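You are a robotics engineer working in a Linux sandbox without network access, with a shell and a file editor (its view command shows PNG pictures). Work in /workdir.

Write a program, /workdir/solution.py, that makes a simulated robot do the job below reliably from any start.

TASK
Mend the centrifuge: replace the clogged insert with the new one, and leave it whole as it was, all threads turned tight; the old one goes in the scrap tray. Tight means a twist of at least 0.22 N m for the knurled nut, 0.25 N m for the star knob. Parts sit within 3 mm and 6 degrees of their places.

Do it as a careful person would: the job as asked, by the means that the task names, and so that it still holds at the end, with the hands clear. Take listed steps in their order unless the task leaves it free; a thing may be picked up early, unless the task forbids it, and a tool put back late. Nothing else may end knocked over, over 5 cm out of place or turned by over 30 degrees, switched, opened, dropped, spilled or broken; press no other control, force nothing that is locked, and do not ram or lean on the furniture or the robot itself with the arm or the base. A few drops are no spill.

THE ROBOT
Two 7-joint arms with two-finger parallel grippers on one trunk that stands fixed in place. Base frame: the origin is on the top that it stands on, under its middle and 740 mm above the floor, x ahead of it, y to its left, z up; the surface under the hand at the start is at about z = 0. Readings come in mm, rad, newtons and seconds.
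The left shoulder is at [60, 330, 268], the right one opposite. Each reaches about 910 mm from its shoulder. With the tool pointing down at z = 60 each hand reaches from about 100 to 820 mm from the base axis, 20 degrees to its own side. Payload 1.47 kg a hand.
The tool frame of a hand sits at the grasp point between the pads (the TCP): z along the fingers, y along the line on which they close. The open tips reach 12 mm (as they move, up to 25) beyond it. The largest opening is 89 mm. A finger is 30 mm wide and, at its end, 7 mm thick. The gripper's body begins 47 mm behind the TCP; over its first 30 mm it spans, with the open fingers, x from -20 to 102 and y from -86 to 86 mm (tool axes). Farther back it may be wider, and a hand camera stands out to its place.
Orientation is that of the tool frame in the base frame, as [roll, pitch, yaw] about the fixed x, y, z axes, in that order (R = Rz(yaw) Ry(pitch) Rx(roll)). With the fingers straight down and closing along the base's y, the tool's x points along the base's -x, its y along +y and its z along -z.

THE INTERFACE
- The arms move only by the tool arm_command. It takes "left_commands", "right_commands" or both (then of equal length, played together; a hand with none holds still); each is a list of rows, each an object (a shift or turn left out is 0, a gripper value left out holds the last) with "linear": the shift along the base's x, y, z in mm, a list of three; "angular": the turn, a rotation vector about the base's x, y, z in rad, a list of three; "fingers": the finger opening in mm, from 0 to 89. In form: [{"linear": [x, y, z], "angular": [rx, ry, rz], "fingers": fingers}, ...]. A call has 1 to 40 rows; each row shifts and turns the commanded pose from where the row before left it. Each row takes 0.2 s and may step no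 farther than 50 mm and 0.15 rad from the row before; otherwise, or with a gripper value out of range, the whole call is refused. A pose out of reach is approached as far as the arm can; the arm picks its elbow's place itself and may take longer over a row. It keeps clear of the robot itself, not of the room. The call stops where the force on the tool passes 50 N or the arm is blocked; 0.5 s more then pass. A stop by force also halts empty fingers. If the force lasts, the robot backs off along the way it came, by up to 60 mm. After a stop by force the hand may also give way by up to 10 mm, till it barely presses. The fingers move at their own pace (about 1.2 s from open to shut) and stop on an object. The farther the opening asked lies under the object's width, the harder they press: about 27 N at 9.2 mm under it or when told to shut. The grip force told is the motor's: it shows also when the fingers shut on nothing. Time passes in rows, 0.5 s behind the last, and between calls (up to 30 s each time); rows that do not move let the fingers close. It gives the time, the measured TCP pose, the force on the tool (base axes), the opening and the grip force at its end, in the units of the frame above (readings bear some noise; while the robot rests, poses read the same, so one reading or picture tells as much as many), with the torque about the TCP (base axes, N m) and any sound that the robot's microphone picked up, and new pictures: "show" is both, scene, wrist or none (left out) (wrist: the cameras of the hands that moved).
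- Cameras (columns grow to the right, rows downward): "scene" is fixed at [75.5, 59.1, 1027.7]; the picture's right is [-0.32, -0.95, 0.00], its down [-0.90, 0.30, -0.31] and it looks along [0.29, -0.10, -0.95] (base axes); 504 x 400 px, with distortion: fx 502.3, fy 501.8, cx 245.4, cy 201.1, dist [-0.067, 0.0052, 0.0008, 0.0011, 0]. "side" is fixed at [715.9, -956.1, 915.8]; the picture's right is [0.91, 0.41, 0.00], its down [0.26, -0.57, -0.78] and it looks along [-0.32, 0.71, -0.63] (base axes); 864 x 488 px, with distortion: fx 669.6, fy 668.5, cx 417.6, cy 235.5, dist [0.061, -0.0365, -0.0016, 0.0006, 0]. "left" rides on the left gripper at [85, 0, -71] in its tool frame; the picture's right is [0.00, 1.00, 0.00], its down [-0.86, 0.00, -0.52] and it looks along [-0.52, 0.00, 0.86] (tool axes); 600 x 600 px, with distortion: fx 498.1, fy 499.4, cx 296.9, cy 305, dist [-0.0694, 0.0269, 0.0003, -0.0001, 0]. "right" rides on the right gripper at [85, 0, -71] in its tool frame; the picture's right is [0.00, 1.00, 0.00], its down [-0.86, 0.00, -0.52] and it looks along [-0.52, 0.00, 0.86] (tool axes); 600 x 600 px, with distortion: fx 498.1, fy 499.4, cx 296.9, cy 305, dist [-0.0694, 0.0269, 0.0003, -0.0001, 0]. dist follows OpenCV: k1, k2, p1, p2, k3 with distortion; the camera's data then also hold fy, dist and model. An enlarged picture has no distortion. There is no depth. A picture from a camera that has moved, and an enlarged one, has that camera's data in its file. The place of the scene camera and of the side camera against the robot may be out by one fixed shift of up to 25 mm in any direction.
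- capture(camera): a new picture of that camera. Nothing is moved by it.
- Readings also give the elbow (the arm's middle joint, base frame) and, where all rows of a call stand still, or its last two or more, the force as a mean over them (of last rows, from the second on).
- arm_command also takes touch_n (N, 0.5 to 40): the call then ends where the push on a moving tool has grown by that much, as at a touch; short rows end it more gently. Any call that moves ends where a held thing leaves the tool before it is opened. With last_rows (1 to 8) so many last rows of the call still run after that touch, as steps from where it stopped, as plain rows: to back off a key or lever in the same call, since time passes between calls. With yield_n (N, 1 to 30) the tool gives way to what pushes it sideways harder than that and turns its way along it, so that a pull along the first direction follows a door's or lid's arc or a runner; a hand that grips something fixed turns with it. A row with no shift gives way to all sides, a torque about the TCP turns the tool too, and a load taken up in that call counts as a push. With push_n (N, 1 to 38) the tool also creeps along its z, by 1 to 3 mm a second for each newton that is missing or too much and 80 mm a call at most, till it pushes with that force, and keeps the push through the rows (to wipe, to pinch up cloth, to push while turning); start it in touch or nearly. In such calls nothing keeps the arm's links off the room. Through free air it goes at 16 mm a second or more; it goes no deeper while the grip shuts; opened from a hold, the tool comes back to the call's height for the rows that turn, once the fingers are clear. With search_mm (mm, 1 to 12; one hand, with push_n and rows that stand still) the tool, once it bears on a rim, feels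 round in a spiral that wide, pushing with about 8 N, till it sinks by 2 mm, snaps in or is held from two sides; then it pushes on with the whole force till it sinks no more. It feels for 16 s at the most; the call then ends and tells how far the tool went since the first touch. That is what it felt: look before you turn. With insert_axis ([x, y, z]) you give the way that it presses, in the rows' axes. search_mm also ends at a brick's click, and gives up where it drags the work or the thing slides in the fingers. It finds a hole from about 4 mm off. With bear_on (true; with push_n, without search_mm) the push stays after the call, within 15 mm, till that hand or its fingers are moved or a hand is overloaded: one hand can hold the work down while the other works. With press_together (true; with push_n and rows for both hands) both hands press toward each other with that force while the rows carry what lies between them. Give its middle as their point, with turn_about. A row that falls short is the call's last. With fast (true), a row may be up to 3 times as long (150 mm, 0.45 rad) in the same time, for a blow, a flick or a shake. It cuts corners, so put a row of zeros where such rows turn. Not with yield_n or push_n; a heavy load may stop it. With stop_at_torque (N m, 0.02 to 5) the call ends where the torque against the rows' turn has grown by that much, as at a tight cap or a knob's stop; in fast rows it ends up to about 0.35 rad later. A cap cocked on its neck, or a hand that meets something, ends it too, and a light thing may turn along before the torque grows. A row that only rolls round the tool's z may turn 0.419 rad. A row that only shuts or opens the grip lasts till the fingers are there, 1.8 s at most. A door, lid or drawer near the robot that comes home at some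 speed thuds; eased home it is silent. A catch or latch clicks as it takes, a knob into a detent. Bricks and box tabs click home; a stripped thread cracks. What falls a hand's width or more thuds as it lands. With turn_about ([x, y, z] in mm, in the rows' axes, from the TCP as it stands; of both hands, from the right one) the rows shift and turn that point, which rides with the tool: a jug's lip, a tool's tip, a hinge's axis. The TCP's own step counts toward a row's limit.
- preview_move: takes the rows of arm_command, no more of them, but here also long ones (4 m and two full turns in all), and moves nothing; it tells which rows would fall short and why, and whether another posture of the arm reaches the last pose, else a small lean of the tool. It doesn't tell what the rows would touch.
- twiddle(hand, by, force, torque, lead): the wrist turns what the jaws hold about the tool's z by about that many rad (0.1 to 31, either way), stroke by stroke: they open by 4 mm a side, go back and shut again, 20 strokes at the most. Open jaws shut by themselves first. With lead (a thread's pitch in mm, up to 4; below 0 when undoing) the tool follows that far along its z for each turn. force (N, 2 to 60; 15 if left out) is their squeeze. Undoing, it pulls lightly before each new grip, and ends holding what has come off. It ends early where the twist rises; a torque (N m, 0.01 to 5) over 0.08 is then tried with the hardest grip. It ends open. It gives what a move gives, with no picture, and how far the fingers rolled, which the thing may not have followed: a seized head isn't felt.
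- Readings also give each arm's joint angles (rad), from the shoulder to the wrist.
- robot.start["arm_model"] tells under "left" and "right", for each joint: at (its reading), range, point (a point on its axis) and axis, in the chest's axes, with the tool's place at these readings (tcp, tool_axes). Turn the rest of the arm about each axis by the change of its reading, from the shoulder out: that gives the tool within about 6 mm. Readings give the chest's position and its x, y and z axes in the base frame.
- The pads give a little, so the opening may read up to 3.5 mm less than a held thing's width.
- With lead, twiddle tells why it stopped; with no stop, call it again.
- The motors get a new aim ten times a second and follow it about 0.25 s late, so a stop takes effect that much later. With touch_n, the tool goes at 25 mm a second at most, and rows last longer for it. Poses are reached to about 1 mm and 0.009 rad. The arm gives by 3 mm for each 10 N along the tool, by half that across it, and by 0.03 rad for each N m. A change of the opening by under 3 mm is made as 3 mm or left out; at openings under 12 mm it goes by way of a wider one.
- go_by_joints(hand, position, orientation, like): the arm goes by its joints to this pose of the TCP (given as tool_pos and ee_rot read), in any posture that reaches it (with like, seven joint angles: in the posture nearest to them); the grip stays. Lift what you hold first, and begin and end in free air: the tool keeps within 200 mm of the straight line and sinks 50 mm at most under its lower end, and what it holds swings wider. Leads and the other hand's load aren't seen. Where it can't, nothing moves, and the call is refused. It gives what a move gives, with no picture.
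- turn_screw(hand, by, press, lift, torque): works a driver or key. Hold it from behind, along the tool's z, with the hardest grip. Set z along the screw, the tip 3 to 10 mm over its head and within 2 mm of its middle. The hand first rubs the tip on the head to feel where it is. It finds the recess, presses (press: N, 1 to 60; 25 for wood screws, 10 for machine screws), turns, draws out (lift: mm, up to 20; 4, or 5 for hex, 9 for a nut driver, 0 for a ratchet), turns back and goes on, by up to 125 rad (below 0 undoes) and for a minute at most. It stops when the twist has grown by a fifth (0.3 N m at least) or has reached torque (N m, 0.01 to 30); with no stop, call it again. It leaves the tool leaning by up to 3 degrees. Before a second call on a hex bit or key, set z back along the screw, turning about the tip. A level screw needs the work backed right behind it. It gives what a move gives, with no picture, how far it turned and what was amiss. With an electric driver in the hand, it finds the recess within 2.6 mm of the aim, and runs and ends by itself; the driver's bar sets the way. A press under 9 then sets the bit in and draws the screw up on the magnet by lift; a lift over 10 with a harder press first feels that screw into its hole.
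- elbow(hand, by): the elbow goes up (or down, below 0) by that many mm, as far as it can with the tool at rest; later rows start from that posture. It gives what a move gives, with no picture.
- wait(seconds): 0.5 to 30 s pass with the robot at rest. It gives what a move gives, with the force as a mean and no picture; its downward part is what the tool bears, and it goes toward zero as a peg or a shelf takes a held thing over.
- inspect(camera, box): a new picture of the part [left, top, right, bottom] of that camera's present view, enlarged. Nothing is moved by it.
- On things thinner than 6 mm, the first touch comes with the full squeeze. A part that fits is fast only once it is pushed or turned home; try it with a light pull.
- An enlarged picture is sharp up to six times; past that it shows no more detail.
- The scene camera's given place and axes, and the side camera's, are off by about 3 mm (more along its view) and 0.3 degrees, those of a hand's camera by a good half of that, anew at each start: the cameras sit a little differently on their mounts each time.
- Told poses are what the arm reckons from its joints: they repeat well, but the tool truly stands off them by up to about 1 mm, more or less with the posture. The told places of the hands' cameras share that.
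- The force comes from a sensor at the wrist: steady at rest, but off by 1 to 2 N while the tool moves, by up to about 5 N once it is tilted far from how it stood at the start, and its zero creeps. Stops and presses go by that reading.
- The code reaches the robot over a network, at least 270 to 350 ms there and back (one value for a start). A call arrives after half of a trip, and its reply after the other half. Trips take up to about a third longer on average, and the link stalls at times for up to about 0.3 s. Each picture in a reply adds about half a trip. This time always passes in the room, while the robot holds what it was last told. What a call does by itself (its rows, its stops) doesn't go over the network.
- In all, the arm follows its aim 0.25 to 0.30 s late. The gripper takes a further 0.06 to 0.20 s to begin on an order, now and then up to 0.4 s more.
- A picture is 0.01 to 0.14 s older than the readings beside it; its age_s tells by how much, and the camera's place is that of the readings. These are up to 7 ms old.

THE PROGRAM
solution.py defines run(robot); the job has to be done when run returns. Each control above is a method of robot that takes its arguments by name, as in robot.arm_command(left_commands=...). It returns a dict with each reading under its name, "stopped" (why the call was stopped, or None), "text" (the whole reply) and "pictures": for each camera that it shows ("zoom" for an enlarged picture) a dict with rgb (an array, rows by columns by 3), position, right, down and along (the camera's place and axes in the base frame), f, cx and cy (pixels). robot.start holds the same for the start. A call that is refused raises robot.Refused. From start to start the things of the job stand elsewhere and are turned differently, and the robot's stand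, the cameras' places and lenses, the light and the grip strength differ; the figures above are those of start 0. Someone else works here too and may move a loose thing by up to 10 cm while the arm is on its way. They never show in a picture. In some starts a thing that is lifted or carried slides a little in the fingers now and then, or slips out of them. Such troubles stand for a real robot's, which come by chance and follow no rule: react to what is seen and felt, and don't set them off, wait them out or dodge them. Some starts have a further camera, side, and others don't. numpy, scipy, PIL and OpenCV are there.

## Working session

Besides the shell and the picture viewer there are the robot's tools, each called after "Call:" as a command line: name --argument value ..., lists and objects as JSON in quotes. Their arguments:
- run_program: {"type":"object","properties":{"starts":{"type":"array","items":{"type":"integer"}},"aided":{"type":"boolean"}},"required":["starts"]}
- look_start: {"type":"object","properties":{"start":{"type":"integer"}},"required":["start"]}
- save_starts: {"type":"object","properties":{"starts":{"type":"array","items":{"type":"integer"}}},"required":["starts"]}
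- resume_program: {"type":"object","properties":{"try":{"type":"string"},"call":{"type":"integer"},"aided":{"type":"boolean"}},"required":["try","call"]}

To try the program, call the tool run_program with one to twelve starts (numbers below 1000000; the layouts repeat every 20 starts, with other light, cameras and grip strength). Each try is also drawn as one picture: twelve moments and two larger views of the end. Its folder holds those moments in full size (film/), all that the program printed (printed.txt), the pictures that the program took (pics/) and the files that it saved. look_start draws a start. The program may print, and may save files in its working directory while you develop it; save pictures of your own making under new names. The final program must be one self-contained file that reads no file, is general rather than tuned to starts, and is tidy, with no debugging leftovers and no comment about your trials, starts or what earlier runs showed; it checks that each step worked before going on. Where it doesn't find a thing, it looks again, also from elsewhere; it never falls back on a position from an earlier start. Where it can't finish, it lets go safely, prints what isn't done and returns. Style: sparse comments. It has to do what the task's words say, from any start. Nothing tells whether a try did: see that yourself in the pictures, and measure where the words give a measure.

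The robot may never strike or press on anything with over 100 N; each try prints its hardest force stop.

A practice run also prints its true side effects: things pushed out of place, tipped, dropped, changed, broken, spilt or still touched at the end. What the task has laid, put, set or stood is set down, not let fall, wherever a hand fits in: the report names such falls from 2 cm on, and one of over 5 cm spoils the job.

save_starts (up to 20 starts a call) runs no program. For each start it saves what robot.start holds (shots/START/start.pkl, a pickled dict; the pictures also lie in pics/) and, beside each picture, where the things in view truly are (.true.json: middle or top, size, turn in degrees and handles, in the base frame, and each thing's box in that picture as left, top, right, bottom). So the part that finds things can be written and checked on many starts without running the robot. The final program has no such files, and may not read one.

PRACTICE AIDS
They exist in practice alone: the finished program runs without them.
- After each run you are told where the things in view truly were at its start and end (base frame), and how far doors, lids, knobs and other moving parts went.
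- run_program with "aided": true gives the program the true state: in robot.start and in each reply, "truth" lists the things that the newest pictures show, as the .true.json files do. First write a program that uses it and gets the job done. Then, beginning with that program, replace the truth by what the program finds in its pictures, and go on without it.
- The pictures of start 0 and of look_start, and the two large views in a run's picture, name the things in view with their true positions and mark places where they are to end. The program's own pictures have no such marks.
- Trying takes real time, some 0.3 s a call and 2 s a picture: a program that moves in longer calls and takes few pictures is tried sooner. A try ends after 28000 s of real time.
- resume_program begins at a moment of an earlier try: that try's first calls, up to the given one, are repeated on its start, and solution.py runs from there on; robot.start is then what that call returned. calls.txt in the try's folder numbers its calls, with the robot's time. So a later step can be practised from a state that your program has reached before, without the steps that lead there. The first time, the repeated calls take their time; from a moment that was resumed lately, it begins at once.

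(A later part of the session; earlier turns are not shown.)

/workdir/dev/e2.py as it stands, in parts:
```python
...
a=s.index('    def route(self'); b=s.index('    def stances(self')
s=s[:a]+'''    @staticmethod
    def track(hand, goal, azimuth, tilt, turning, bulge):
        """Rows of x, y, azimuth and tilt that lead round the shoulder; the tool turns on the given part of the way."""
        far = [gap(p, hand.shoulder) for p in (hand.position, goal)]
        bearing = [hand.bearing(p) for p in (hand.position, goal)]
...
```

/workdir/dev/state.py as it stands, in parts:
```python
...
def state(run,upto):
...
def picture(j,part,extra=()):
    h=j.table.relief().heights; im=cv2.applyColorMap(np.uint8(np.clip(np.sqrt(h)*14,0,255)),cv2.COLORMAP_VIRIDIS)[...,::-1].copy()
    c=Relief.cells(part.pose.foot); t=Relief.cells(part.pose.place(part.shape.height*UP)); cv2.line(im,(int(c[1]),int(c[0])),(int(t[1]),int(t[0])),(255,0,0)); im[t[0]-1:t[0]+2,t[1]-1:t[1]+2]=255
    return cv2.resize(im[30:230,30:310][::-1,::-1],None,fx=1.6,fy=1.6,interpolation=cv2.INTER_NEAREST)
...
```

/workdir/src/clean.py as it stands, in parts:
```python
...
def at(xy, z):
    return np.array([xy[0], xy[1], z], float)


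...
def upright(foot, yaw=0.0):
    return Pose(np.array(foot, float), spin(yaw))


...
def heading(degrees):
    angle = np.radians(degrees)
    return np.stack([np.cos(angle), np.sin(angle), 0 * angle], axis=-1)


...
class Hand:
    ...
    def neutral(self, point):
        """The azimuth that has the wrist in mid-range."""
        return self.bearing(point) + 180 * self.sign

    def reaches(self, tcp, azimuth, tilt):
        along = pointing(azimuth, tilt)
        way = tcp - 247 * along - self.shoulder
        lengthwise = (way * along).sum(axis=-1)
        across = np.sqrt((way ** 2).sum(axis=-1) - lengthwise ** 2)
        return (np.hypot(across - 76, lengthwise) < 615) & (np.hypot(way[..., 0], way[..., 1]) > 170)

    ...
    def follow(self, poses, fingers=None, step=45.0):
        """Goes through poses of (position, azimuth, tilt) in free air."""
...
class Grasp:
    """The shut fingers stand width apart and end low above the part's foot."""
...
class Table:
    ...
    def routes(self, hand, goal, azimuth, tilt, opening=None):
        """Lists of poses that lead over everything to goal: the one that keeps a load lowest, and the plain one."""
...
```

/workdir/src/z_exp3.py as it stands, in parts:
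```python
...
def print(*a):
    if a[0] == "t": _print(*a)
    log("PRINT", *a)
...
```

```bash
cd /workdir; sed -n 1,512p src/a_vision.py
```

```text
"""Strips the oil centrifuge, swaps its clogged insert for the new one and builds it up again."""
import copy
from contextlib import suppress
from dataclasses import dataclass, replace
from itertools import product

import cv2
import numpy as np
from scipy.ndimage import maximum_filter1d
from scipy.spatial.transform import Rotation

UP = np.array([0.0, 0.0, 1.0])
SPINDLE_TIP, NUT_SEAT, COVER_SEAT, KNOB_SEAT, PITCH, TRAY_FLOOR = 185.0, 122.0, 28.0, 169.0, 1.5, 4.0


def unit(v):
    return v / np.maximum(np.linalg.norm(v, axis=-1, keepdims=True), 1e-9)


def at(xy, z):
    return np.array([xy[0], xy[1], z], float)


def gap(a, b):
    return float(np.hypot(a[0] - b[0], a[1] - b[1]))


def spin(degrees):
    return Rotation.from_euler("z", degrees, degrees=True).as_matrix()


def finger_reach(opening):
    """How far the fingertips stand beyond the TCP."""
    return np.sqrt(55.0 ** 2 - (35.465 - (89 - opening) / 2) ** 2) - 30.04


# ---------------------------------------------------------------- shapes

class Lathe:
    """A turned part, given by its section: (radius, height) corners, anticlockwise."""
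    turns = (0,)

    def __init__(self, corners, chamfer=0.5):
        corners = np.array(corners, float)
        section, self.creases = [], []
        for last, here, following in zip(np.roll(corners, 1, axis=0), corners, np.roll(corners, -1, axis=0)):
            a, b = unit(here - last), unit(following - here)
            if a[0] * b[1] - a[1] * b[0] > 0 and a @ b < 0.5 and here[0] > 1:
                self.creases.append(len(section))
                section += [here - chamfer * a, here + chamfer * b]
            else:
                section.append(here)
        self.section = np.array(section)
        self.sides = np.roll(self.section, -1, axis=0) - self.section
        self.normals = unit(self.sides[:, ::-1] * [1, -1])
        self.radius, self.height = corners.max(axis=0)
        self.mouth = min((r, z) for r, z in corners if r > 1)[1]  # the height at which its bore begins
        grid = np.zeros((int(self.height * 4) + 12, int(self.radius * 4) + 12), np.uint8)
        cv2.fillPoly(grid, [np.int32(np.round(self.section * 4)) + [0, 4]], 1)
        self.grid = cv2.erode(grid, np.ones((4, 4), np.uint8))

    def extent(self, pose):
        """The heights of its lowest and its highest point."""
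        middles = pose.foot[2] + self.section[:, 1] * pose.axes[2, 2]
        rims = self.section[:, 0] * np.sin(np.radians(pose.lean))
        return (middles - rims).min(), (middles + rims).max()

    def hides(self, points, eye):
        steps = np.arange(1.0, 2 * self.radius + self.height, 1.0)[:, None]
        way = points[:, None] + steps * unit(eye - points)[:, None]
        row = np.clip(way[..., 2] * 4 + 5, 0, self.grid.shape[0] - 1).astype(int)
        col = np.clip(np.hypot(way[..., 0], way[..., 1]) * 4 + 1, 0, self.grid.shape[1] - 1).astype(int)
        return self.grid[row, col].any(axis=1)

    def edges(self, eye, step):
        """Point, tangent and weight, a row for each, along the outline and the creases seen from eye."""
        far, bearing = max(np.hypot(eye[0], eye[1]), 1e-6), np.arctan2(eye[1], eye[0])
        rows = []

        def ring(r, z, normals, keep, weight):
            a = np.linspace(0, 2 * np.pi, int(2 * np.pi * r / step) + 6, endpoint=False)
            a = a[keep(*[n[0] * (far * np.cos(a) - r) + n[1] * (eye[2] - z) > 0 for n in normals])] + bearing
            one = np.ones(len(a))
            rows.append(np.c_[r * np.cos(a), r * np.sin(a), z * one, -np.sin(a), np.cos(a), 0 * one, weight * one])

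        for i, (r, z) in enumerate(self.section):
            before, after, side = self.normals[i - 1], self.normals[i], self.sides[i]
            if before[0] * after[1] - before[1] * after[0] > 0 and r > 1:
                ring(r, z, (before, after), np.not_equal, 1.0)
            if 0.5 <= before @ after < 0.6 and i not in self.creases and i - 1 not in self.creases:
                ring(r, z, (before, after), np.logical_and, 0.4)
            if i in self.creases:
                ring(*(self.section[i] + side / 2), (before, self.normals[(i + 1) % len(self.normals)]),
                     np.logical_and, 0.4)
            level = (after[0] * r + after[1] * (z - eye[2])) / (after[0] * far) if after[0] > 0.05 else 2
            for a in (bearing + np.arccos(level), bearing - np.arccos(level)) if abs(level) < 1 else ():
                plane = np.array([[np.cos(a), np.sin(a), 0], UP])
                start, run = [r, z] @ plane, side @ plane
                count = int(np.linalg.norm(np.cross(run, unit(eye - start))) / step + 0.5)
                share = (np.arange(count)[:, None] + 0.5) / max(count, 1)
                rows.append(np.c_[start + share * run, np.tile(unit(run), (count, 1)), np.ones(count)])
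        rows = np.vstack(rows)
        return rows[~self.hides(rows[:, :3], eye)]


class Star(Lathe):
    """The knob: six chamfered lobes on a hub."""
    turns = range(-30, 30, 10)

    def __init__(self):
        super().__init__([(6.5, 0), (12.5, 0), (12.5, 9), (22, 9), (22, 22), (0, 22), (0, 16), (6.5, 16)])
        self.radius = 24.5
        self.profile = [(-1.0, 9.1), (0, 10.1), (0, 20.3), (-1.7, 21.9)]

    @staticmethod
    def lobes(angle):
        return 22.1 + 2.4 * np.cos(6 * angle)

    def hides(self, points, eye):
        x, y, z = np.moveaxis(points[:, None] + np.arange(2.0, 50)[:, None] * unit(eye - points)[:, None], -1, 0)
        limit = np.where(z > 9.6, self.lobes(np.arctan2(y, x)), 12.5) - 0.8
        return ((np.hypot(x, y) < limit) & (z > 0.5) & (z < 21.2) & ((np.hypot(x, y) > 7) | (z > 16.5))).any(axis=1)

    def edges(self, eye, step):
        a = np.linspace(0, 2 * np.pi, 6 * int(28 / step + 1), endpoint=False)
        rim = self.lobes(a)[:, None] * np.c_[np.cos(a), np.sin(a), 0 * a]
        along = unit(np.roll(rim, -1, axis=0) - np.roll(rim, 1, axis=0))
        out = np.cross(along, UP)
        rings = [rim + inset * out + z * UP for inset, z in self.profile]
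        faces = [-UP, out - UP, out, out + UP, UP]

        def facing(k, ring):
            return (faces[k] * (eye - ring)).sum(axis=1) > 0

        rows = super().edges(eye, step)
        rows = [rows[np.hypot(rows[:, 0], rows[:, 1]) < 15]]
        for k, ring in enumerate(rings):
            rows.append(np.c_[ring, along, np.ones(len(a))][facing(k, ring) != facing(k + 1, ring)])
        for k in (0, 2):
            ring = (rings[k] + rings[k + 1]) / 2
            rows.append(np.c_[ring, along, np.full(len(a), 0.15)][facing(k, ring) & facing(k + 2, ring)])
        front = facing(2, rings[1])
        crests = rim[(front != np.roll(front, 1)) & (np.hypot(*rim[:, :2].T) > 22)]
        rows += [np.c_[crests + z * UP, np.tile([0, 0, 1, 1], (len(crests), 1))]
                 for z in np.arange(10.5, 20.5, step / np.hypot(*unit(eye)[:2]).clip(0.1))]
        rows = np.vstack(rows)
        return rows[~self.hides(rows[:, :3], eye)]


class Box:
    def __init__(self, length, width, height, wall):
        self.half, self.height, self.wall = np.array([length, width]) / 2, height, wall
        self.radius = np.hypot(*self.half)
        self.turns = range(0, 90 if length == width else 180, 5)

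    def edges(self, eye, step):
        rows = []
        for k in range(4):
            turn, out, half = spin(90 * k), self.half[k % 2], self.half[1 - k % 2]
            s = np.arange(-half + step, half - step / 2, 2 * step)
            one = np.ones(len(s))
            for x, z in ((out, 0 if eye @ turn[:, 0] > out else self.height), (out - self.wall, self.height)):
                rows.append(np.c_[np.c_[x * one, s, z * one] @ turn.T, one[:, None] * turn[:, 1], one])
        return np.vstack(rows)


KNOB = Star()
COVER = Lathe([(46, 0), (48, 0), (48, 111.5), (47.2, 114.3), (44.8, 118), (40.5, 122), (23, 124), (21, 126),
               (21, 141), (6.5, 141), (6.5, 120), (38, 117), (46, 105)])
COLLAR = Lathe([(7, 0), (14.5, 0), (14.5, 12.2), (7, 12.2)])
NUT = Lathe([(11.1, 0), (18.7, 0), (18.7, 13), (11.1, 13)])
BOWL = Lathe([(34.5, 0), (36.5, 0), (36.5, 62.3), (35.5, 65.3), (32.5, 69.8), (28, 73), (20, 75), (18, 77),
              (18, 84), (11.3, 84), (11.3, 70), (28, 69), (34, 60)])
CONE = Lathe([(28, 0), (30, 0), (30, 1.6), (15, 11.6), (15, 22), (12.2, 22), (12.2, 11)], 0.3)
INSERT = Lathe([(11.5, 0), (32, 0), (32, 40.2), (30, 40.2), (30, 3), (14.45, 3), (14.45, 54), (11.5, 54)])
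BASE = Lathe([(0, 0), (50, 0), (50, 28), (13, 45), (6, SPINDLE_TIP), (0, SPINDLE_TIP)])
TRAY, PLATE = Box(150, 150, 30, 2), Box(158, 122, 6, 0)


# ---------------------------------------------------------------- pictures

@dataclass
class Pose:
    foot: np.ndarray
    axes: np.ndarray
    support: float = 0.0

    @property
    def lean(self):
        return float(np.degrees(np.arccos(np.clip(self.axes[2, 2], -1, 1))))

    @property
    def yaw(self):
        return float(np.degrees(np.arctan2(self.axes[1, 0], self.axes[0, 0])))

    def place(self, points):
        return self.foot + points @ self.axes.T

    def own(self, points):
        return (points - self.foot) @ self.axes


def upright(foot, yaw=0.0):
    return Pose(np.array(foot, float), spin(yaw))


class View:
    """A picture of a hand camera. mount is the camera's shift from its told place, in tool axes."""
    BINS = 12

    def __init__(self, picture, tcp, tool, opening, mount):
        self.rgb = np.asarray(picture["rgb"])
        self.size = np.array(self.rgb.shape[1::-1])
        u, _, v = np.linalg.svd(np.array([picture[k] for k in ("right", "down", "along")], float))
        self.axes = u @ v
        self.told = np.array(picture["position"], float)
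        self.focal = np.array([picture["f"], picture.get("fy", picture["f"])], float)
        self.centre = np.array([picture["cx"], picture["cy"]], float)
        self.dist = np.array(picture.get("dist", np.zeros(5)), float)
        self.tcp, self.tool, self.opening, self.mount = tcp, tool, opening, mount
        self.smooth = cv2.GaussianBlur(np.sqrt(self.rgb.astype(np.float32) / 255), (0, 0), 0.8)
        self.covered = self.finger_mask()
        logs = np.log(cv2.GaussianBlur(self.rgb.astype(np.float32), (0, 0), 1.5) + 8)
        self.warmth, self.green = logs[..., 0] - logs[..., 2], logs[..., 1] - (logs[..., 0] + logs[..., 2]) / 2
        self.oriented = []

    @property
    def eye(self):
        return self.told + self.tool @ self.mount

    def project(self, points):
        local = (points - self.eye) @ self.axes.T
        depth = np.maximum(local[..., 2], 1e-3)
        x, y = np.clip(local[..., 0] / depth, -1.5, 1.5), np.clip(local[..., 1] / depth, -1.5, 1.5)
        k1, k2, p1, p2, _ = self.dist
        r2 = x * x + y * y
        scale = 1 + r2 * (k1 + k2 * r2)
        bent = np.stack([x * scale + 2 * p1 * x * y + p2 * (r2 + 2 * x * x),
                         y * scale + 2 * p2 * x * y + p1 * (r2 + 2 * y * y)], axis=-1)
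        return bent * self.focal + self.centre

    def on_level(self, pixels, z):
        matrix = np.array([[self.focal[0], 0, self.centre[0]], [0, self.focal[1], self.centre[1]], [0, 0, 1]])
        flat = cv2.undistortPoints(np.array(pixels, float).reshape(-1, 1, 2), matrix, self.dist).reshape(-1, 2)
        rays = np.c_[flat, np.ones(len(flat))] @ self.axes
        return self.eye + rays * ((z - self.eye[2]) / np.minimum(rays[:, 2:], -0.05))

    def outline_mask(self, points, grow=0):
        mask = np.zeros(self.rgb.shape[:2], np.uint8)
        hull = cv2.convexHull(np.int32(np.round(self.project(points))))
        cv2.fillConvexPoly(mask, hull, 1)
        if grow:
            cv2.polylines(mask, [hull], True, 1, 2 * grow)
        return mask > 0

    def without(self, shape, pose):
        """The same view with a thing in the foreground blanked out."""
        other = copy.copy(self)
        other.covered = self.covered | self.outline_mask(self.edges_of(shape, pose, 6)[0], 4)
        return other

    def finger_mask(self):
        mask = np.zeros(self.rgb.shape[:2], bool)
        inner, tip = self.opening / 2, finger_reach(self.opening)
        for width, end in ((7, tip), (13, tip - 12), (40, tip - 42)):
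            for side in (1, -1):
                corners = np.array([(x, side * y, z) for x in (-15, 15) for y in (inner, inner + width)
                                    for z in (end, -45)])
                mask |= self.outline_mask(self.tcp + corners @ self.tool.T, 2)
        return mask

    def lookup(self, points, border=3):
        """Pixel rows and columns of points, and which of them are in sight."""
        pixels = self.project(points)
        inside = ((pixels > border) & (pixels < self.size - 1 - border)).all(axis=-1)
        col, row = np.moveaxis(np.clip(pixels + 0.5, 0, self.size - 1).astype(np.int32), -1, 0)
        return row, col, inside & ~self.covered[row, col]

    def change_since(self, earlier):
        """The pixels that differ from an earlier view from about the same place; shadows count for less."""
        grid = np.dstack(np.meshgrid(*map(np.arange, self.size)))
        same = np.float32(earlier.project(self.on_level(grid, 0))).reshape(grid.shape)
        ratio = np.log((self.smooth + 0.05) / (cv2.remap(earlier.smooth, same, None, cv2.INTER_LINEAR) + 0.05))
        ratio = cv2.GaussianBlur(ratio - np.median(ratio, axis=(0, 1)), (0, 0), 1.5)
        shared = ((same > 2) & (same < self.size - 3)).all(axis=2) & ~self.covered & ~earlier.covered
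        return shared & (np.ptp(ratio, axis=2) + 0.3 * np.abs(ratio.mean(axis=2)) > 0.1)

    def blobs(self, mask, shape):
        """The places on the table where a mask has a patch of about a shape's size."""
        size = max(shape.radius, shape.height / 2) * self.focal[0] / self.eye[2]
        inner, outer = [cv2.GaussianBlur(np.float32(mask), (0, 0), k * size) for k in (0.5, 1.3)]
        score = inner - outer
        peaks = np.argwhere((score == cv2.dilate(score, np.ones((int(size), int(size))))) & (score > 0.18))
        peaks = sorted(peaks, key=lambda peak: -score[tuple(peak)])
        return [self.on_level(peak[::-1], 0.8 * shape.radius)[0] for peak in peaks]

    def edge_maps(self):
        """Edge strength, 0 to 1, for each direction of the edge's normal."""
        if not self.oriented:
            gx, gy = [cv2.Sobel(self.smooth, cv2.CV_32F, *d, scale=1 / 8) for d in ((1, 0), (0, 1))]
            xx, xy, yy = [cv2.GaussianBlur(square.mean(axis=2), (0, 0), 1.0) for square in (gx * gx, gx * gy, gy * gy)]
            maps = []
            for a in np.arange(self.BINS) * np.pi / self.BINS:
                c, s = np.cos(a), np.sin(a)
                across = np.sqrt(np.maximum(xx * c * c + 2 * xy * c * s + yy * s * s, 0))
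                along = np.sqrt(np.maximum(xx * s * s - 2 * xy * c * s + yy * c * c, 0))
                strength = np.maximum(across - 1.5 * along, 0) ** 2
                maps.append(np.float32(strength / (strength + 0.006 ** 2)))
            self.oriented.append(np.array(maps))
        return self.oriented[0]

    def bins(self, normals):
        return np.int32(np.round(np.arctan2(normals[:, 1], normals[:, 0]) * self.BINS / np.pi)) % self.BINS

    def edges_of(self, shape, pose, spacing):
        """A shape's edge points, about spacing pixels apart, their normals in the picture and weights."""
        eye = pose.own(self.eye)
        step = spacing * np.linalg.norm(eye - shape.height / 2 * UP) / self.focal[0]
        rows = shape.edges(eye, max(step, 0.7))
        if pose.lean > 20:  # rings seen edge on would count many times over
            rows = rows[np.unique(self.project(pose.place(rows[:, :3])) // spacing @ [1, 4096], return_index=True)[1]]
        points = pose.place(rows[:, :3])
        run = unit(self.project(points + 0.1 * rows[:, 3:6] @ pose.axes.T) - self.project(points))
        return points, run[:, ::-1] * [1, -1], rows[:, 6]

    def nearest_edges(self, pixels, normals, span):
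        """Distance along each normal to the best edge within span pixels, and that edge's strength."""
        offsets = np.arange(-span - 1, span + 1.01, 0.5)
        line = pixels[:, None] + offsets[:, None] * normals[:, None]
        tangents = (normals[:, ::-1] * [1, -1])[:, None]
        profile = sum(cv2.remap(self.smooth, np.float32(line + t * tangents), None, cv2.INTER_CUBIC,
                                borderMode=cv2.BORDER_REPLICATE) for t in (-2, -1, 0, 1, 2)) / 5
        slope = np.sqrt(((profile[:, 2:] - profile[:, :-2]) ** 2).mean(axis=2))
        left, middle, right = slope[:, :-2], slope[:, 1:-1], slope[:, 2:]
        offsets = offsets[2:-2]
        peaks = np.sqrt(middle) * ((middle >= left) & (middle >= right)) * np.exp(-(offsets / span) ** 2)
        best = np.arange(len(pixels)), peaks.argmax(axis=1)
        bend = np.minimum(left[best] - 2 * middle[best] + right[best], -1e-9)
        strength = (middle[best] * (peaks[best] > 0)) ** 2
        fine = np.clip(0.25 * (left[best] - right[best]) / bend, -0.25, 0.25)
        return offsets[best[1]] + fine, strength / (strength + 0.006 ** 2)


def edge_marks(view, shape, pose):
    """How well each of a shape's edge points in sight shows, 0 to 1, their directions, and their share of all."""
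    points, normals, _ = view.edges_of(shape, pose, 4)
    if not len(points):
        return np.zeros(0), np.zeros(0, int), 0.0
    row, col, seen = view.lookup(points, 5)
    slack = min(0.4 * view.focal[0] / np.linalg.norm(points.mean(axis=0) - view.eye), 3)
    row, col, normals = row[seen], col[seen], normals[seen]
    marks = [view.edge_maps()[view.bins(normals), row + dy, col + dx]
             for dx, dy in (np.int32(np.round(k * slack * normals)).T for k in (-1, 0, 1))]
    return np.max(marks, axis=0), view.bins(normals), float(seen.mean())


def support(view, shape, pose):
    """How well a shape's edges show in the picture, 0 to 1, and the share of them that is in sight."""
    marks, _, share = edge_marks(view, shape, pose)
    return (float(marks.mean()), share) if len(marks) >= 8 else (0.0, 0.0)


def weakest(marks, bins):
    """The mean mark of the edge direction that shows least; a mere pair of lines fails by it."""
    groups = (bins - np.arange(View.BINS)[:, None]) % View.BINS < View.BINS // 3
    return np.min([marks[..., group].mean(axis=-1) for group in groups if group.sum() > 3] or [0.0], axis=0)


def sweep(view, shape, pose, reach, count=1, plane=np.eye(3)[:2]):
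    """The best places for a shape that is shifted in a plane by up to reach; the best comes first."""
    maps = view.edge_maps()
    pixel = np.linalg.norm(pose.place(shape.height / 2 * UP) - view.eye) / view.focal[0]
    step, tile = 2.0 * pixel, min(reach, 50 * pixel) + 1e-3
    s = np.arange(-tile, tile, step)
    shifts = np.array([(x, y) for x in s for y in s]) @ plane
    rings = np.ceil(reach / tile / 2 - 0.5)
    tiles = 2 * tile * np.arange(-rings, rings + 1)
    found = []
    for corner in np.array([(x, y) for x in tiles for y in tiles]) @ plane:
        base = replace(pose, foot=pose.foot + corner)
        astray = np.abs(view.project(base.place(shape.height / 2 * UP)) - view.centre).max()
        if np.linalg.norm(corner) > reach + tile or astray > 0.6 * view.size[0]:
            continue
        points, normals, _ = view.edges_of(shape, base, max(4.0, shape.radius / pixel / 6))
        if not len(points):
            continue
        row, col, seen = view.lookup(points + shifts[:, None])
        marks = np.where(seen, maps[view.bins(normals), row, col], 0.15)
        score = marks.mean(axis=1)
        if pose.lean > 60:
            score = (score + weakest(marks, view.bins(normals))) / 2
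        score[np.linalg.norm(shifts + corner, axis=1) > reach + step] = 0
        for _ in range(min(count, 3)):
            i = score.argmax()
            found.append(Pose(base.foot + shifts[i], pose.axes, float(score[i])))
            score[np.linalg.norm(shifts - shifts[i], axis=1) < 5 * step] = 0
    return sorted(found, key=lambda f: -f.support)[:count]


def residuals(view, shape, pose, span):
    """Edge misses in pixels, their weights, and their change with a shift and a turn of the shape."""
    points, normals, weights = view.edges_of(shape, pose, 4)
    seen = view.lookup(points)[2]
    points, normals, weights = points[seen], normals[seen], weights[seen]
    if not len(points):
        return np.zeros(0), np.zeros(0), np.zeros((0, 6))
    pixels = view.project(points)
    miss, strength = view.nearest_edges(pixels, normals, span)
    shift = np.stack([((view.project(points + 0.1 * e) - pixels) * normals).sum(axis=1) / 0.1 for e in np.eye(3)], 1)
    turn = np.cross(points - pose.place(shape.height / 2 * UP), shift)
    return miss, weights * strength / (1 + (miss / (0.4 * span)) ** 2), np.c_[shift, turn]


def solve(miss, weight, change, damping):
    return np.linalg.solve(change.T @ (change * weight[:, None]) + np.diag(damping), change.T @ (weight * miss))


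def refine(views, shape, pose, free="xy", spans=(8, 6, 4, 4, 3, 3, 3)):
    """Fits a shape to the edges in the views. free: shifts x, y, z and turns a, b, c about those axes."""
    columns = ["xyzabc".index(k) for k in free]
    for span in spans:
        miss, weight, change = map(np.concatenate, zip(*[residuals(v, shape, pose, span) for v in views]))
        move = np.zeros(6)
        move[columns] = solve(miss, weight, change[:, columns], np.array([1, 1, 1, 400, 400, 400])[columns])
        middle = pose.place(shape.height / 2 * UP) + move[:3]
        axes = Rotation.from_rotvec(move[3:]).as_matrix() @ pose.axes
        pose = Pose(middle - axes[:, 2] * shape.height / 2, axes)
    marks = np.array([support(v, shape, pose) for v in views])
    share = marks[:, 1].sum()
    return replace(pose, support=float(marks.prod(axis=1).sum() / max(share, 0.6)))


def calibrate(views, knob):
    """Finds the camera's mount, the centrifuge's axis and the knob's angle from views all round it."""
    places = np.concatenate([match([view], KNOB, knob, 12).foot[:2] for view in views])
    rough = np.linalg.lstsq(np.vstack([np.c_[np.eye(2), -view.tool[:2, :2]] for view in views]), places, rcond=None)[0]
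    mount, foot, yaw = views[0].mount, at(rough, KNOB_SEAT), knob.yaw
    mount[:2] += rough[2:]
    for span in (12, 8, 6, 4, 4, 3, 3, 3):
        fits = []
        for view in views:
            knob, cover = upright(foot, yaw), upright(at(foot, COVER_SEAT))
            for shown, shape, pose in ((view, KNOB, knob), (view.without(KNOB, knob), COVER, cover)):
                miss, weight, change = residuals(shown, shape, pose, span)
                fits.append((miss, weight, np.c_[-change[:, :3] @ view.tool, change[:, :2], change[:, 5]]))
        move = solve(*map(np.concatenate, zip(*fits)), [2, 2, 2, 1, 1, 400])
        mount += move[:3]
        foot[:2] += move[3:5]
        yaw += np.degrees(move[5])
    knob = upright(foot, yaw)
    return replace(knob, support=min(support(view, KNOB, knob)[0] for view in views))


def match(views, shape, pose, reach, free="xy", plane=np.eye(3)[:2], count=3):
    """The best fit of a shape within reach of a pose; the first view leads."""
    guesses = [guess for turn in shape.turns
               for guess in sweep(views[0], shape, replace(pose, axes=pose.axes @ spin(turn)), reach, count, plane)]
    guesses = sorted(guesses, key=lambda guess: -guess.support)[:count]
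    free += "c" if len(shape.turns) > 1 else ""
    return max([refine(views, shape, guess, free) for guess in guesses] or [replace(pose, support=0.0)],
               key=lambda fit: fit.support)


def leanings(shape, lean):
    return [Rotation.from_euler("zyz", [turn, lean, toward], degrees=True).as_matrix()
            for toward, turn in product(range(0, 360, 15) if lean % 180 else [0], shape.turns[::2])]


def match_any(views, shape, poses, reach):
    """Free fits from those of the poses that do best within reach."""
    guesses = [guess for pose in poses for guess in sweep(views[0], shape, pose, reach)]
    guesses.sort(key=lambda guess: -guess.support)
    return [refine(views, shape, guess, "xyzabc", (10, 8, 8, 6, 6, 4, 4, 3, 3, 3)) for guess in guesses[:3]]


def match_fallen(views, shape, spot, reach):
    """The best fit of a part that has come to rest near a spot on the floor, whichever way up."""
    fits = []
    for lean in (0, 30, 90) if shape in (NUT, COLLAR) else (0, 30, 90, 130, 180):
        poses = [Pose(spot - at(axes[:, 2] * shape.height / 2, shape.extent(Pose(np.zeros(3), axes))[0]), axes)
                 for axes in leanings(shape, lean)]
        for fit in match_any(views, shape, poses, reach):
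            sunk = spot[2] - shape.extent(fit)[0]
            if sunk > 2:
                fit = refine(views, shape, replace(fit, foot=fit.foot + sunk * UP))
            marks, bins, _ = zip(*[edge_marks(view, shape, fit) for view in views])
            adrift = max(abs(shape.extent(fit)[0] - spot[2]) - 3, 0)
            least = weakest(np.concatenate(marks), np.concatenate(bins))
            fit.support = (fit.support + least) / 2 - min(0.025 * adrift, 0.25)
            hub = shape is KNOB and fit.lean > 165  # its outline alone would pass for an upright knob's
            fits.append((fit.support + 0.02 * (fit.lean < 10) + 0.1 * hub, fit))
    return max(fits or [(0, upright(spot))], key=lambda entry: entry[0])[1]


def match_hanging(views, shape, hook, leans):
    """Fits of a part that has caught askew on a point, at or beside the mouth of its bore."""
    catches = [np.array([-aside, 0, shape.mouth]) for aside in np.arange(0, 0.8 * shape.radius, 11)]
    poses = [[Pose(hook - axes @ catch, axes) for axes in leanings(shape, lean) for catch in catches] for lean in leans]
    return [fit for group in poses for fit in match_any(views, shape, group, 9)
            if fit.lean > 3 and np.hypot(*fit.own(hook)[:2]) < shape.radius - 3]


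def match_held(view, shape, pose, grip):
    """The fit of a held part, which may have slid along the pads or swung about the height grip."""
    plane, pivot = view.tool.T[[0, 2]], pose.place(grip * UP)
    fits = [refine([view], shape, pose, "xyz"), match([view], shape, pose, 16, "xyz", plane, 4)]
    for swing in range(-72, 73, 12) if max(fit.support for fit in fits) < 0.8 else ():
        turn = Rotation.from_rotvec(np.radians(swing) * view.tool[:, 1]).as_matrix()
        fit = match([view], shape, Pose(pivot + turn @ (pose.foot - pivot), turn @ pose.axes), 8, "xyzab", plane, 1)
        if fit.axes[:, 2] @ pose.axes[:, 2] < np.cos(np.radians(6)):
            fits.append(replace(fit, support=fit.support - 0.1))
    return max(fits, key=lambda fit: fit.support - 0.01 * np.linalg.norm(fit.place(grip * UP) - pivot))
```

```bash
cd /workdir/dev; cat state.py; cat t41.py; cat mock.py; cat ed.py
```

```text
from mock import *
import re
def state(run,upto):
    s=int(run.split('start')[1])%20
    r,j=make(s,'/workdir/runs/'+run); T=j.table; j.stow(j.helper); j.over_spindle(j.stack[0],T.axis,55); j.plan()
    P={p.name:p for p in j.parts}; last=None
    for l in open('/workdir/runs/%s/log.txt'%run):
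        w=l.split()
        if len(w)<3 or not w[1].startswith('#'): continue
        if int(w[1][1:])>upto: break
        m=re.search(r'< (examine|find_on_spindle) (\D+?) (\[.*?\] )?= P\((\[.*?\]) y(\S+) l(\S+) s(\S+)\)',l)
        if m: last=(last or [])+[(np.array(eval(m.group(4))),float(m.group(5)),float(m.group(7)))]
        m=re.search(r'TELL (put|found) (\D+) est (\[.*?\]) l(\S+) s(\S+)',l)
        if m:
            p=P[m.group(2)]; c=np.array(eval(m.group(3))); lean=float(m.group(4))
            if m.group(1)=='put' or lean<3: p.pose=upright(c-p.shape.height/2*UP)
            else:
                foot,yaw,_=min(last,key=lambda e:abs(e[2]-float(m.group(5)))); z=unit(c-foot); x=unit(heading(yaw)-z*(heading(yaw)@z)+1e-6)
                p.pose=Pose(foot,np.c_[x,np.cross(z,x),z])
            last=None
        m=re.search(r'< find_tray = P\((\[.*?\]) y(\S+) ',l)
        if m: T.tray=upright(eval(m.group(1)),float(m.group(2)))
    return r,j,P
def picture(j,part,extra=()):
    h=j.table.relief().heights; im=cv2.applyColorMap(np.uint8(np.clip(np.sqrt(h)*14,0,255)),cv2.COLORMAP_VIRIDIS)[...,::-1].copy()
    c=Relief.cells(part.pose.foot); t=Relief.cells(part.pose.place(part.shape.height*UP)); cv2.line(im,(int(c[1]),int(c[0])),(int(t[1]),int(t[0])),(255,0,0)); im[t[0]-1:t[0]+2,t[1]-1:t[1]+2]=255
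    return cv2.resize(im[30:230,30:310][::-1,::-1],None,fx=1.6,fy=1.6,interpolation=cv2.INTER_NEAREST)
CASES=[('025_start3',414,'new insert'),('025_start6',408,'rotor cover'),('025_start7',322,'clogged insert'),('025_start9',189,'outer cover'),('025_start13',280,'rotor cover'),('025_start2',90,'star knob'),('025_start5',261,'rotor cover'),('025_start16',314,'separator cone'),('025_start16',671,'clogged insert')]
if __name__=='__main__':
    ims=[]
    for run,n,name in CASES:
        r,j,P=state(run,n); p=P[name]; T=j.table; ims.append(picture(j,p)); print(run,name,p.pose.axes[:,2].round(2))
        for hand in (j.hand,j.helper):
            print('  ',hand.side,[(g.tilt,len(T.approaches(hand,p,g,4)),len(T.azimuths(hand,p.foot(g),g,T.relief([p]),4)),len(T.azimuths(hand,p.foot(g),g,Relief(),4)),len(j.spots(p,[(hand,g),(j.hand,p.grasp)],T.relief([p])))) for g in p.grasps()])
    sheet(ims,3)
from state import *
CASES[:]=[('027_start22',291,'clogged insert'),('027_start24',105,'star knob')]+CASES
for run,n,name in CASES:
    r,j,P=state(run,n); p=P[name]; out=[]
    sh=Job.shift
    def shift(part,w):
        ok=sh(j,part,w); out.append('%s:%s'%(part.name.split()[1],ok and '%s l%.0f'%(j.hand.grasp and j.hand.grasp.tilt,part.pose.lean))); return ok
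    j.shift=shift
    for k in range(6):
        try: j.set_free(p,p.grasp); out.append('OK'); break
        except (Mishap,Failure) as e: out.append('!'+str(e)[:12])
    print(run,name,*out)
r,j,P=state('027_start48',220); print(j.table.in_fitting(np.array([366,-160,17.])),j.table.in_fitting(np.array([340,-160,12.])))
import sys; sys.path.insert(0,'/workdir/dev')
from vt import *
import pickle,time
class Mock:
    class Refused(Exception): pass
    def __init__(s,start):
        s.start=start; s.r={k:v for k,v in start.items() if k!='pictures'}; s.trace=[]; s.t=0
    def arm_command(s,left_commands=None,right_commands=None,**o):
        h=s.job.helper if left_commands else s.job.hand; k=h.side; r=s.r=dict(s.r)
        p=np.array(r[k+'_tool_pos']); R=Rotation.from_euler('xyz',r[k+'_ee_rot'])
        for row in left_commands or right_commands:
            d=np.array(row.get('linear',[0,0,0])); assert np.linalg.norm(d)<=50
            p=p+d; R=Rotation.from_rotvec(row.get('angular',[0,0,0]))*R
            if 'fingers' in row: r[k+'_opening']=row['fingers'] or h.grasp.width; r[k+'_gripper_force']=27
            dt=max(0.2,np.linalg.norm(d)/25 if 'touch_n' in o else 0); s.t+=dt
            if h.load:
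                foot=p+R.as_matrix()@h.hold.foot; s.trace.append((s.step,h.load.name,dt,*foot))
        s.t+=1
        r[k+'_tool_pos']=p; r[k+'_ee_rot']=R.as_euler('xyz'); r['stopped']=None
        A=R.as_matrix(); az=np.degrees(np.arctan2(-A[0,1],A[1,1]))
        r[k+'_joint angles']=[0,0,0,0,0,0,h.sign*np.radians(nearest(az-h.neutral(p),0))]
        return r
    def preview_move(s,**k): return {'text':'every row is in reach'}
    def elbow(s,**k): return s.r
class Blind(Job):
    def sight(s,hand,part,reach,free='xy'): return replace(part.pose,foot=part.pose.foot.copy())
    def sight_load(s,hand): pass
    def unscrew(s,part):
        h=s.hand; lo,hi=s.stroke_ends(part); h.roll(hi-h.azimuth); h.close_on(part,part.pose); h.go(h.position+12*UP)
    def start_thread(s,part): return True
    def screw_down(s,part): pass
    def find_tray(s,v): return s.table.tray
    def overlook(s,xy,height=420):
        look,s.hand.look=s.hand.look,lambda:type('V',(),{'without':lambda *a:None})()
        try: Job.overlook(s,xy,height)
        finally: s.hand.look=look
def layouts():
    out={}
    for run in sorted(glob.glob('/workdir/runs/0[12]?_start*')):
        if os.path.exists(run+'/dump.pkl') and run.split('/')[-1]>='014': out[int(run.split('start')[1])%20]=run
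    return out
def make(s,run=None):
    d=pickle.load(open((run or layouts()[s])+'/dump.pkl','rb'))
    r=Mock(pickle.load(open('/workdir/shots/%d/start.pkl'%s,'rb'))); j=r.job=Blind(r); T=j.table; r.step=None
    T.fixed=d['fixed'].astype(float); j.set_axis(upright(d['axis']))
    th={}
    for f in glob.glob('/workdir/shots/%d/pics/*.true.json'%s)+glob.glob('/workdir/shots/%d/*.true.json'%s):
        x=json.load(open(f))
        for t in (x if isinstance(x,list) else x['things']):
            if 'tray' in t['name']: T.tray=upright(at(t.get('centre') or t['top'],0),t['yaw'])
            elif 'centre' in t: th[t['name']]=t
    j.new.pose=upright(at(th['new insert']['centre'],0))
    return r,j
def play(s):
    r,j=make(s); j.stow(j.helper); j.over_spindle(j.stack[0],j.table.axis,55); j.plan(); spots={}
    for verb,step,part in j.steps:
        r.step=verb
        try: step(part)
        except (Mishap,Failure) as e: print(s,'FAIL',verb,part.name,e); break
        if verb=='take off': spots[part.name]=part.pose.foot
    ex={}
    for verb,name,dt,x,y,z in r.trace:
        if gap((x,y),j.table.axis)>8: ex[verb,name]=ex.get((verb,name),0)+dt*np.clip((z-45)/70,0,1)
    return r,j,ex,spots
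if __name__=='__main__':
    from multiprocessing import Pool
    def one(s):
        t=time.process_time(); r,j,ex,spots=play(s)
        return s,ex,r.t,time.process_time()-t,spots,np.array([x[3:] for x in r.trace]),j.table.relief().heights
    res=Pool(2).map(one,sorted(layouts()))
    for key in res[0][1]: print('%-9s %-15s'%key,'%.1f |'%np.mean([x[1].get(key,0) for x in res]),' '.join('%.1f'%x[1].get(key,0) for x in res))
    print('sum %.1f'%np.mean([sum(x[1].values()) for x in res]),'time %.0f cpu %.0f'%(np.mean([x[2] for x in res]),np.mean([x[3] for x in res])),[x[0] for x in res])
    pickle.dump(res,open('/workdir/dev/mock.pkl','wb'))
A, B, C, D, Z = ["/workdir/src/" + f for f in ("a_vision.py", "b_arm.py", "c_table.py", "d_job.py", "z_debug.py")]
def sub(path, old, new):
    s = open(path).read(); assert s.count(old) == 1, (path, old, s.count(old)); open(path, "w").write(s.replace(old, new))
def between(path, a, b, new):
    s = open(path).read(); i = s.index(a); j = s.index(b, i + 1); open(path, "w").write(s[:i] + new + s[j:])
```

```bash
cd /workdir/dev; cat > /tmp/t45.py <<'E'
from state import *
r,j,P=state('029_start110',392); T=j.table; h=j.helper
P['rotor cover'].pose=upright([574,10.6,0])
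h.grasp=Grasp(36,78.8,54,11.7)
tcp=np.array([574.7,-1.2,124.3]); az=float(h.neutral(tcp)-30)
h.follow([(tcp,az,11.7)],54)
print(h.position,h.azimuth,h.tilt)
goal=at(h.shoulder+430*heading(70),420)
for poses in T.routes(h,goal,h.neutral(goal)-30,0.0):
    for p in poses: print(np.round(p[0]),round(p[1]),round(p[2]), h.reaches(p[0],p[1],p[2]))
im=picture(j,P['rotor cover']); cv2.imwrite('/tmp/a.png',im[...,::-1])
E
PYTHONPATH=. python3 /tmp/t45.py
```

```text
Traceback (most recent call last):
  File "/tmp/t45.py", line 1, in <module>
    from state import *
  File "/workdir/dev/state.py", line 1, in <module>
    from mock import *
  File "/workdir/dev/mock.py", line 2, in <module>
    from vt import *
  File "/workdir/dev/vt.py", line 1, in <module>
    import sys,json,glob,numpy as np,cv2
ModuleNotFoundError: No module named 'cv2'
```

View /tmp/a.png

```text
The path /tmp/a.png does not exist. Please provide a valid path.
```

```bash
cd /workdir/dev; echo $PYTHONPATH; cp /tmp/t45.py t45.py; python3 t45.py
```

```text
[574.7  -1.2 124.3] 117.23946292830891 11.7
[575.  -1. 332.] 117 12 False
[575.  -1. 332.] 117 12 False
[586.  26. 332.] 120 11 False
[596.  55. 332.] 123 11 False
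[604.  83. 332.] 126 11 False
[611. 112. 332.] 128 10 False
[616. 141. 332.] 131 10 False
[620. 171. 332.] 134 10 False
[622. 200. 332.] 137 9 False
[623. 230. 332.] 140 9 False
[622. 260. 332.] 143 9 True
[620. 290. 332.] 146 8 True
[616. 319. 332.] 149 8 True
[610. 348. 332.] 152 8 True
[603. 377. 332.] 155 7 True
[594. 406. 332.] 158 7 True
[584. 434. 332.] 161 7 True
[572. 461. 332.] 164 6 True
[559. 487. 332.] 168 6 True
[544. 513. 332.] 171 6 True
[527. 538. 332.] 174 5 True
[510. 562. 332.] 177 5 True
[490. 584. 332.] 181 4 True
[470. 606. 332.] 184 4 True
[448. 626. 337.] 187 4 True
[425. 645. 346.] 191 3 True
[400. 662. 355.] 194 3 True
[375. 678. 365.] 198 3 True
[349. 692. 374.] 201 2 True
[322. 704. 383.] 205 2 True
[294. 714. 392.] 209 1 True
[265. 723. 402.] 212 1 True
[236. 730. 411.] 216 0 True
[207. 734. 420.] 220 0 True
```

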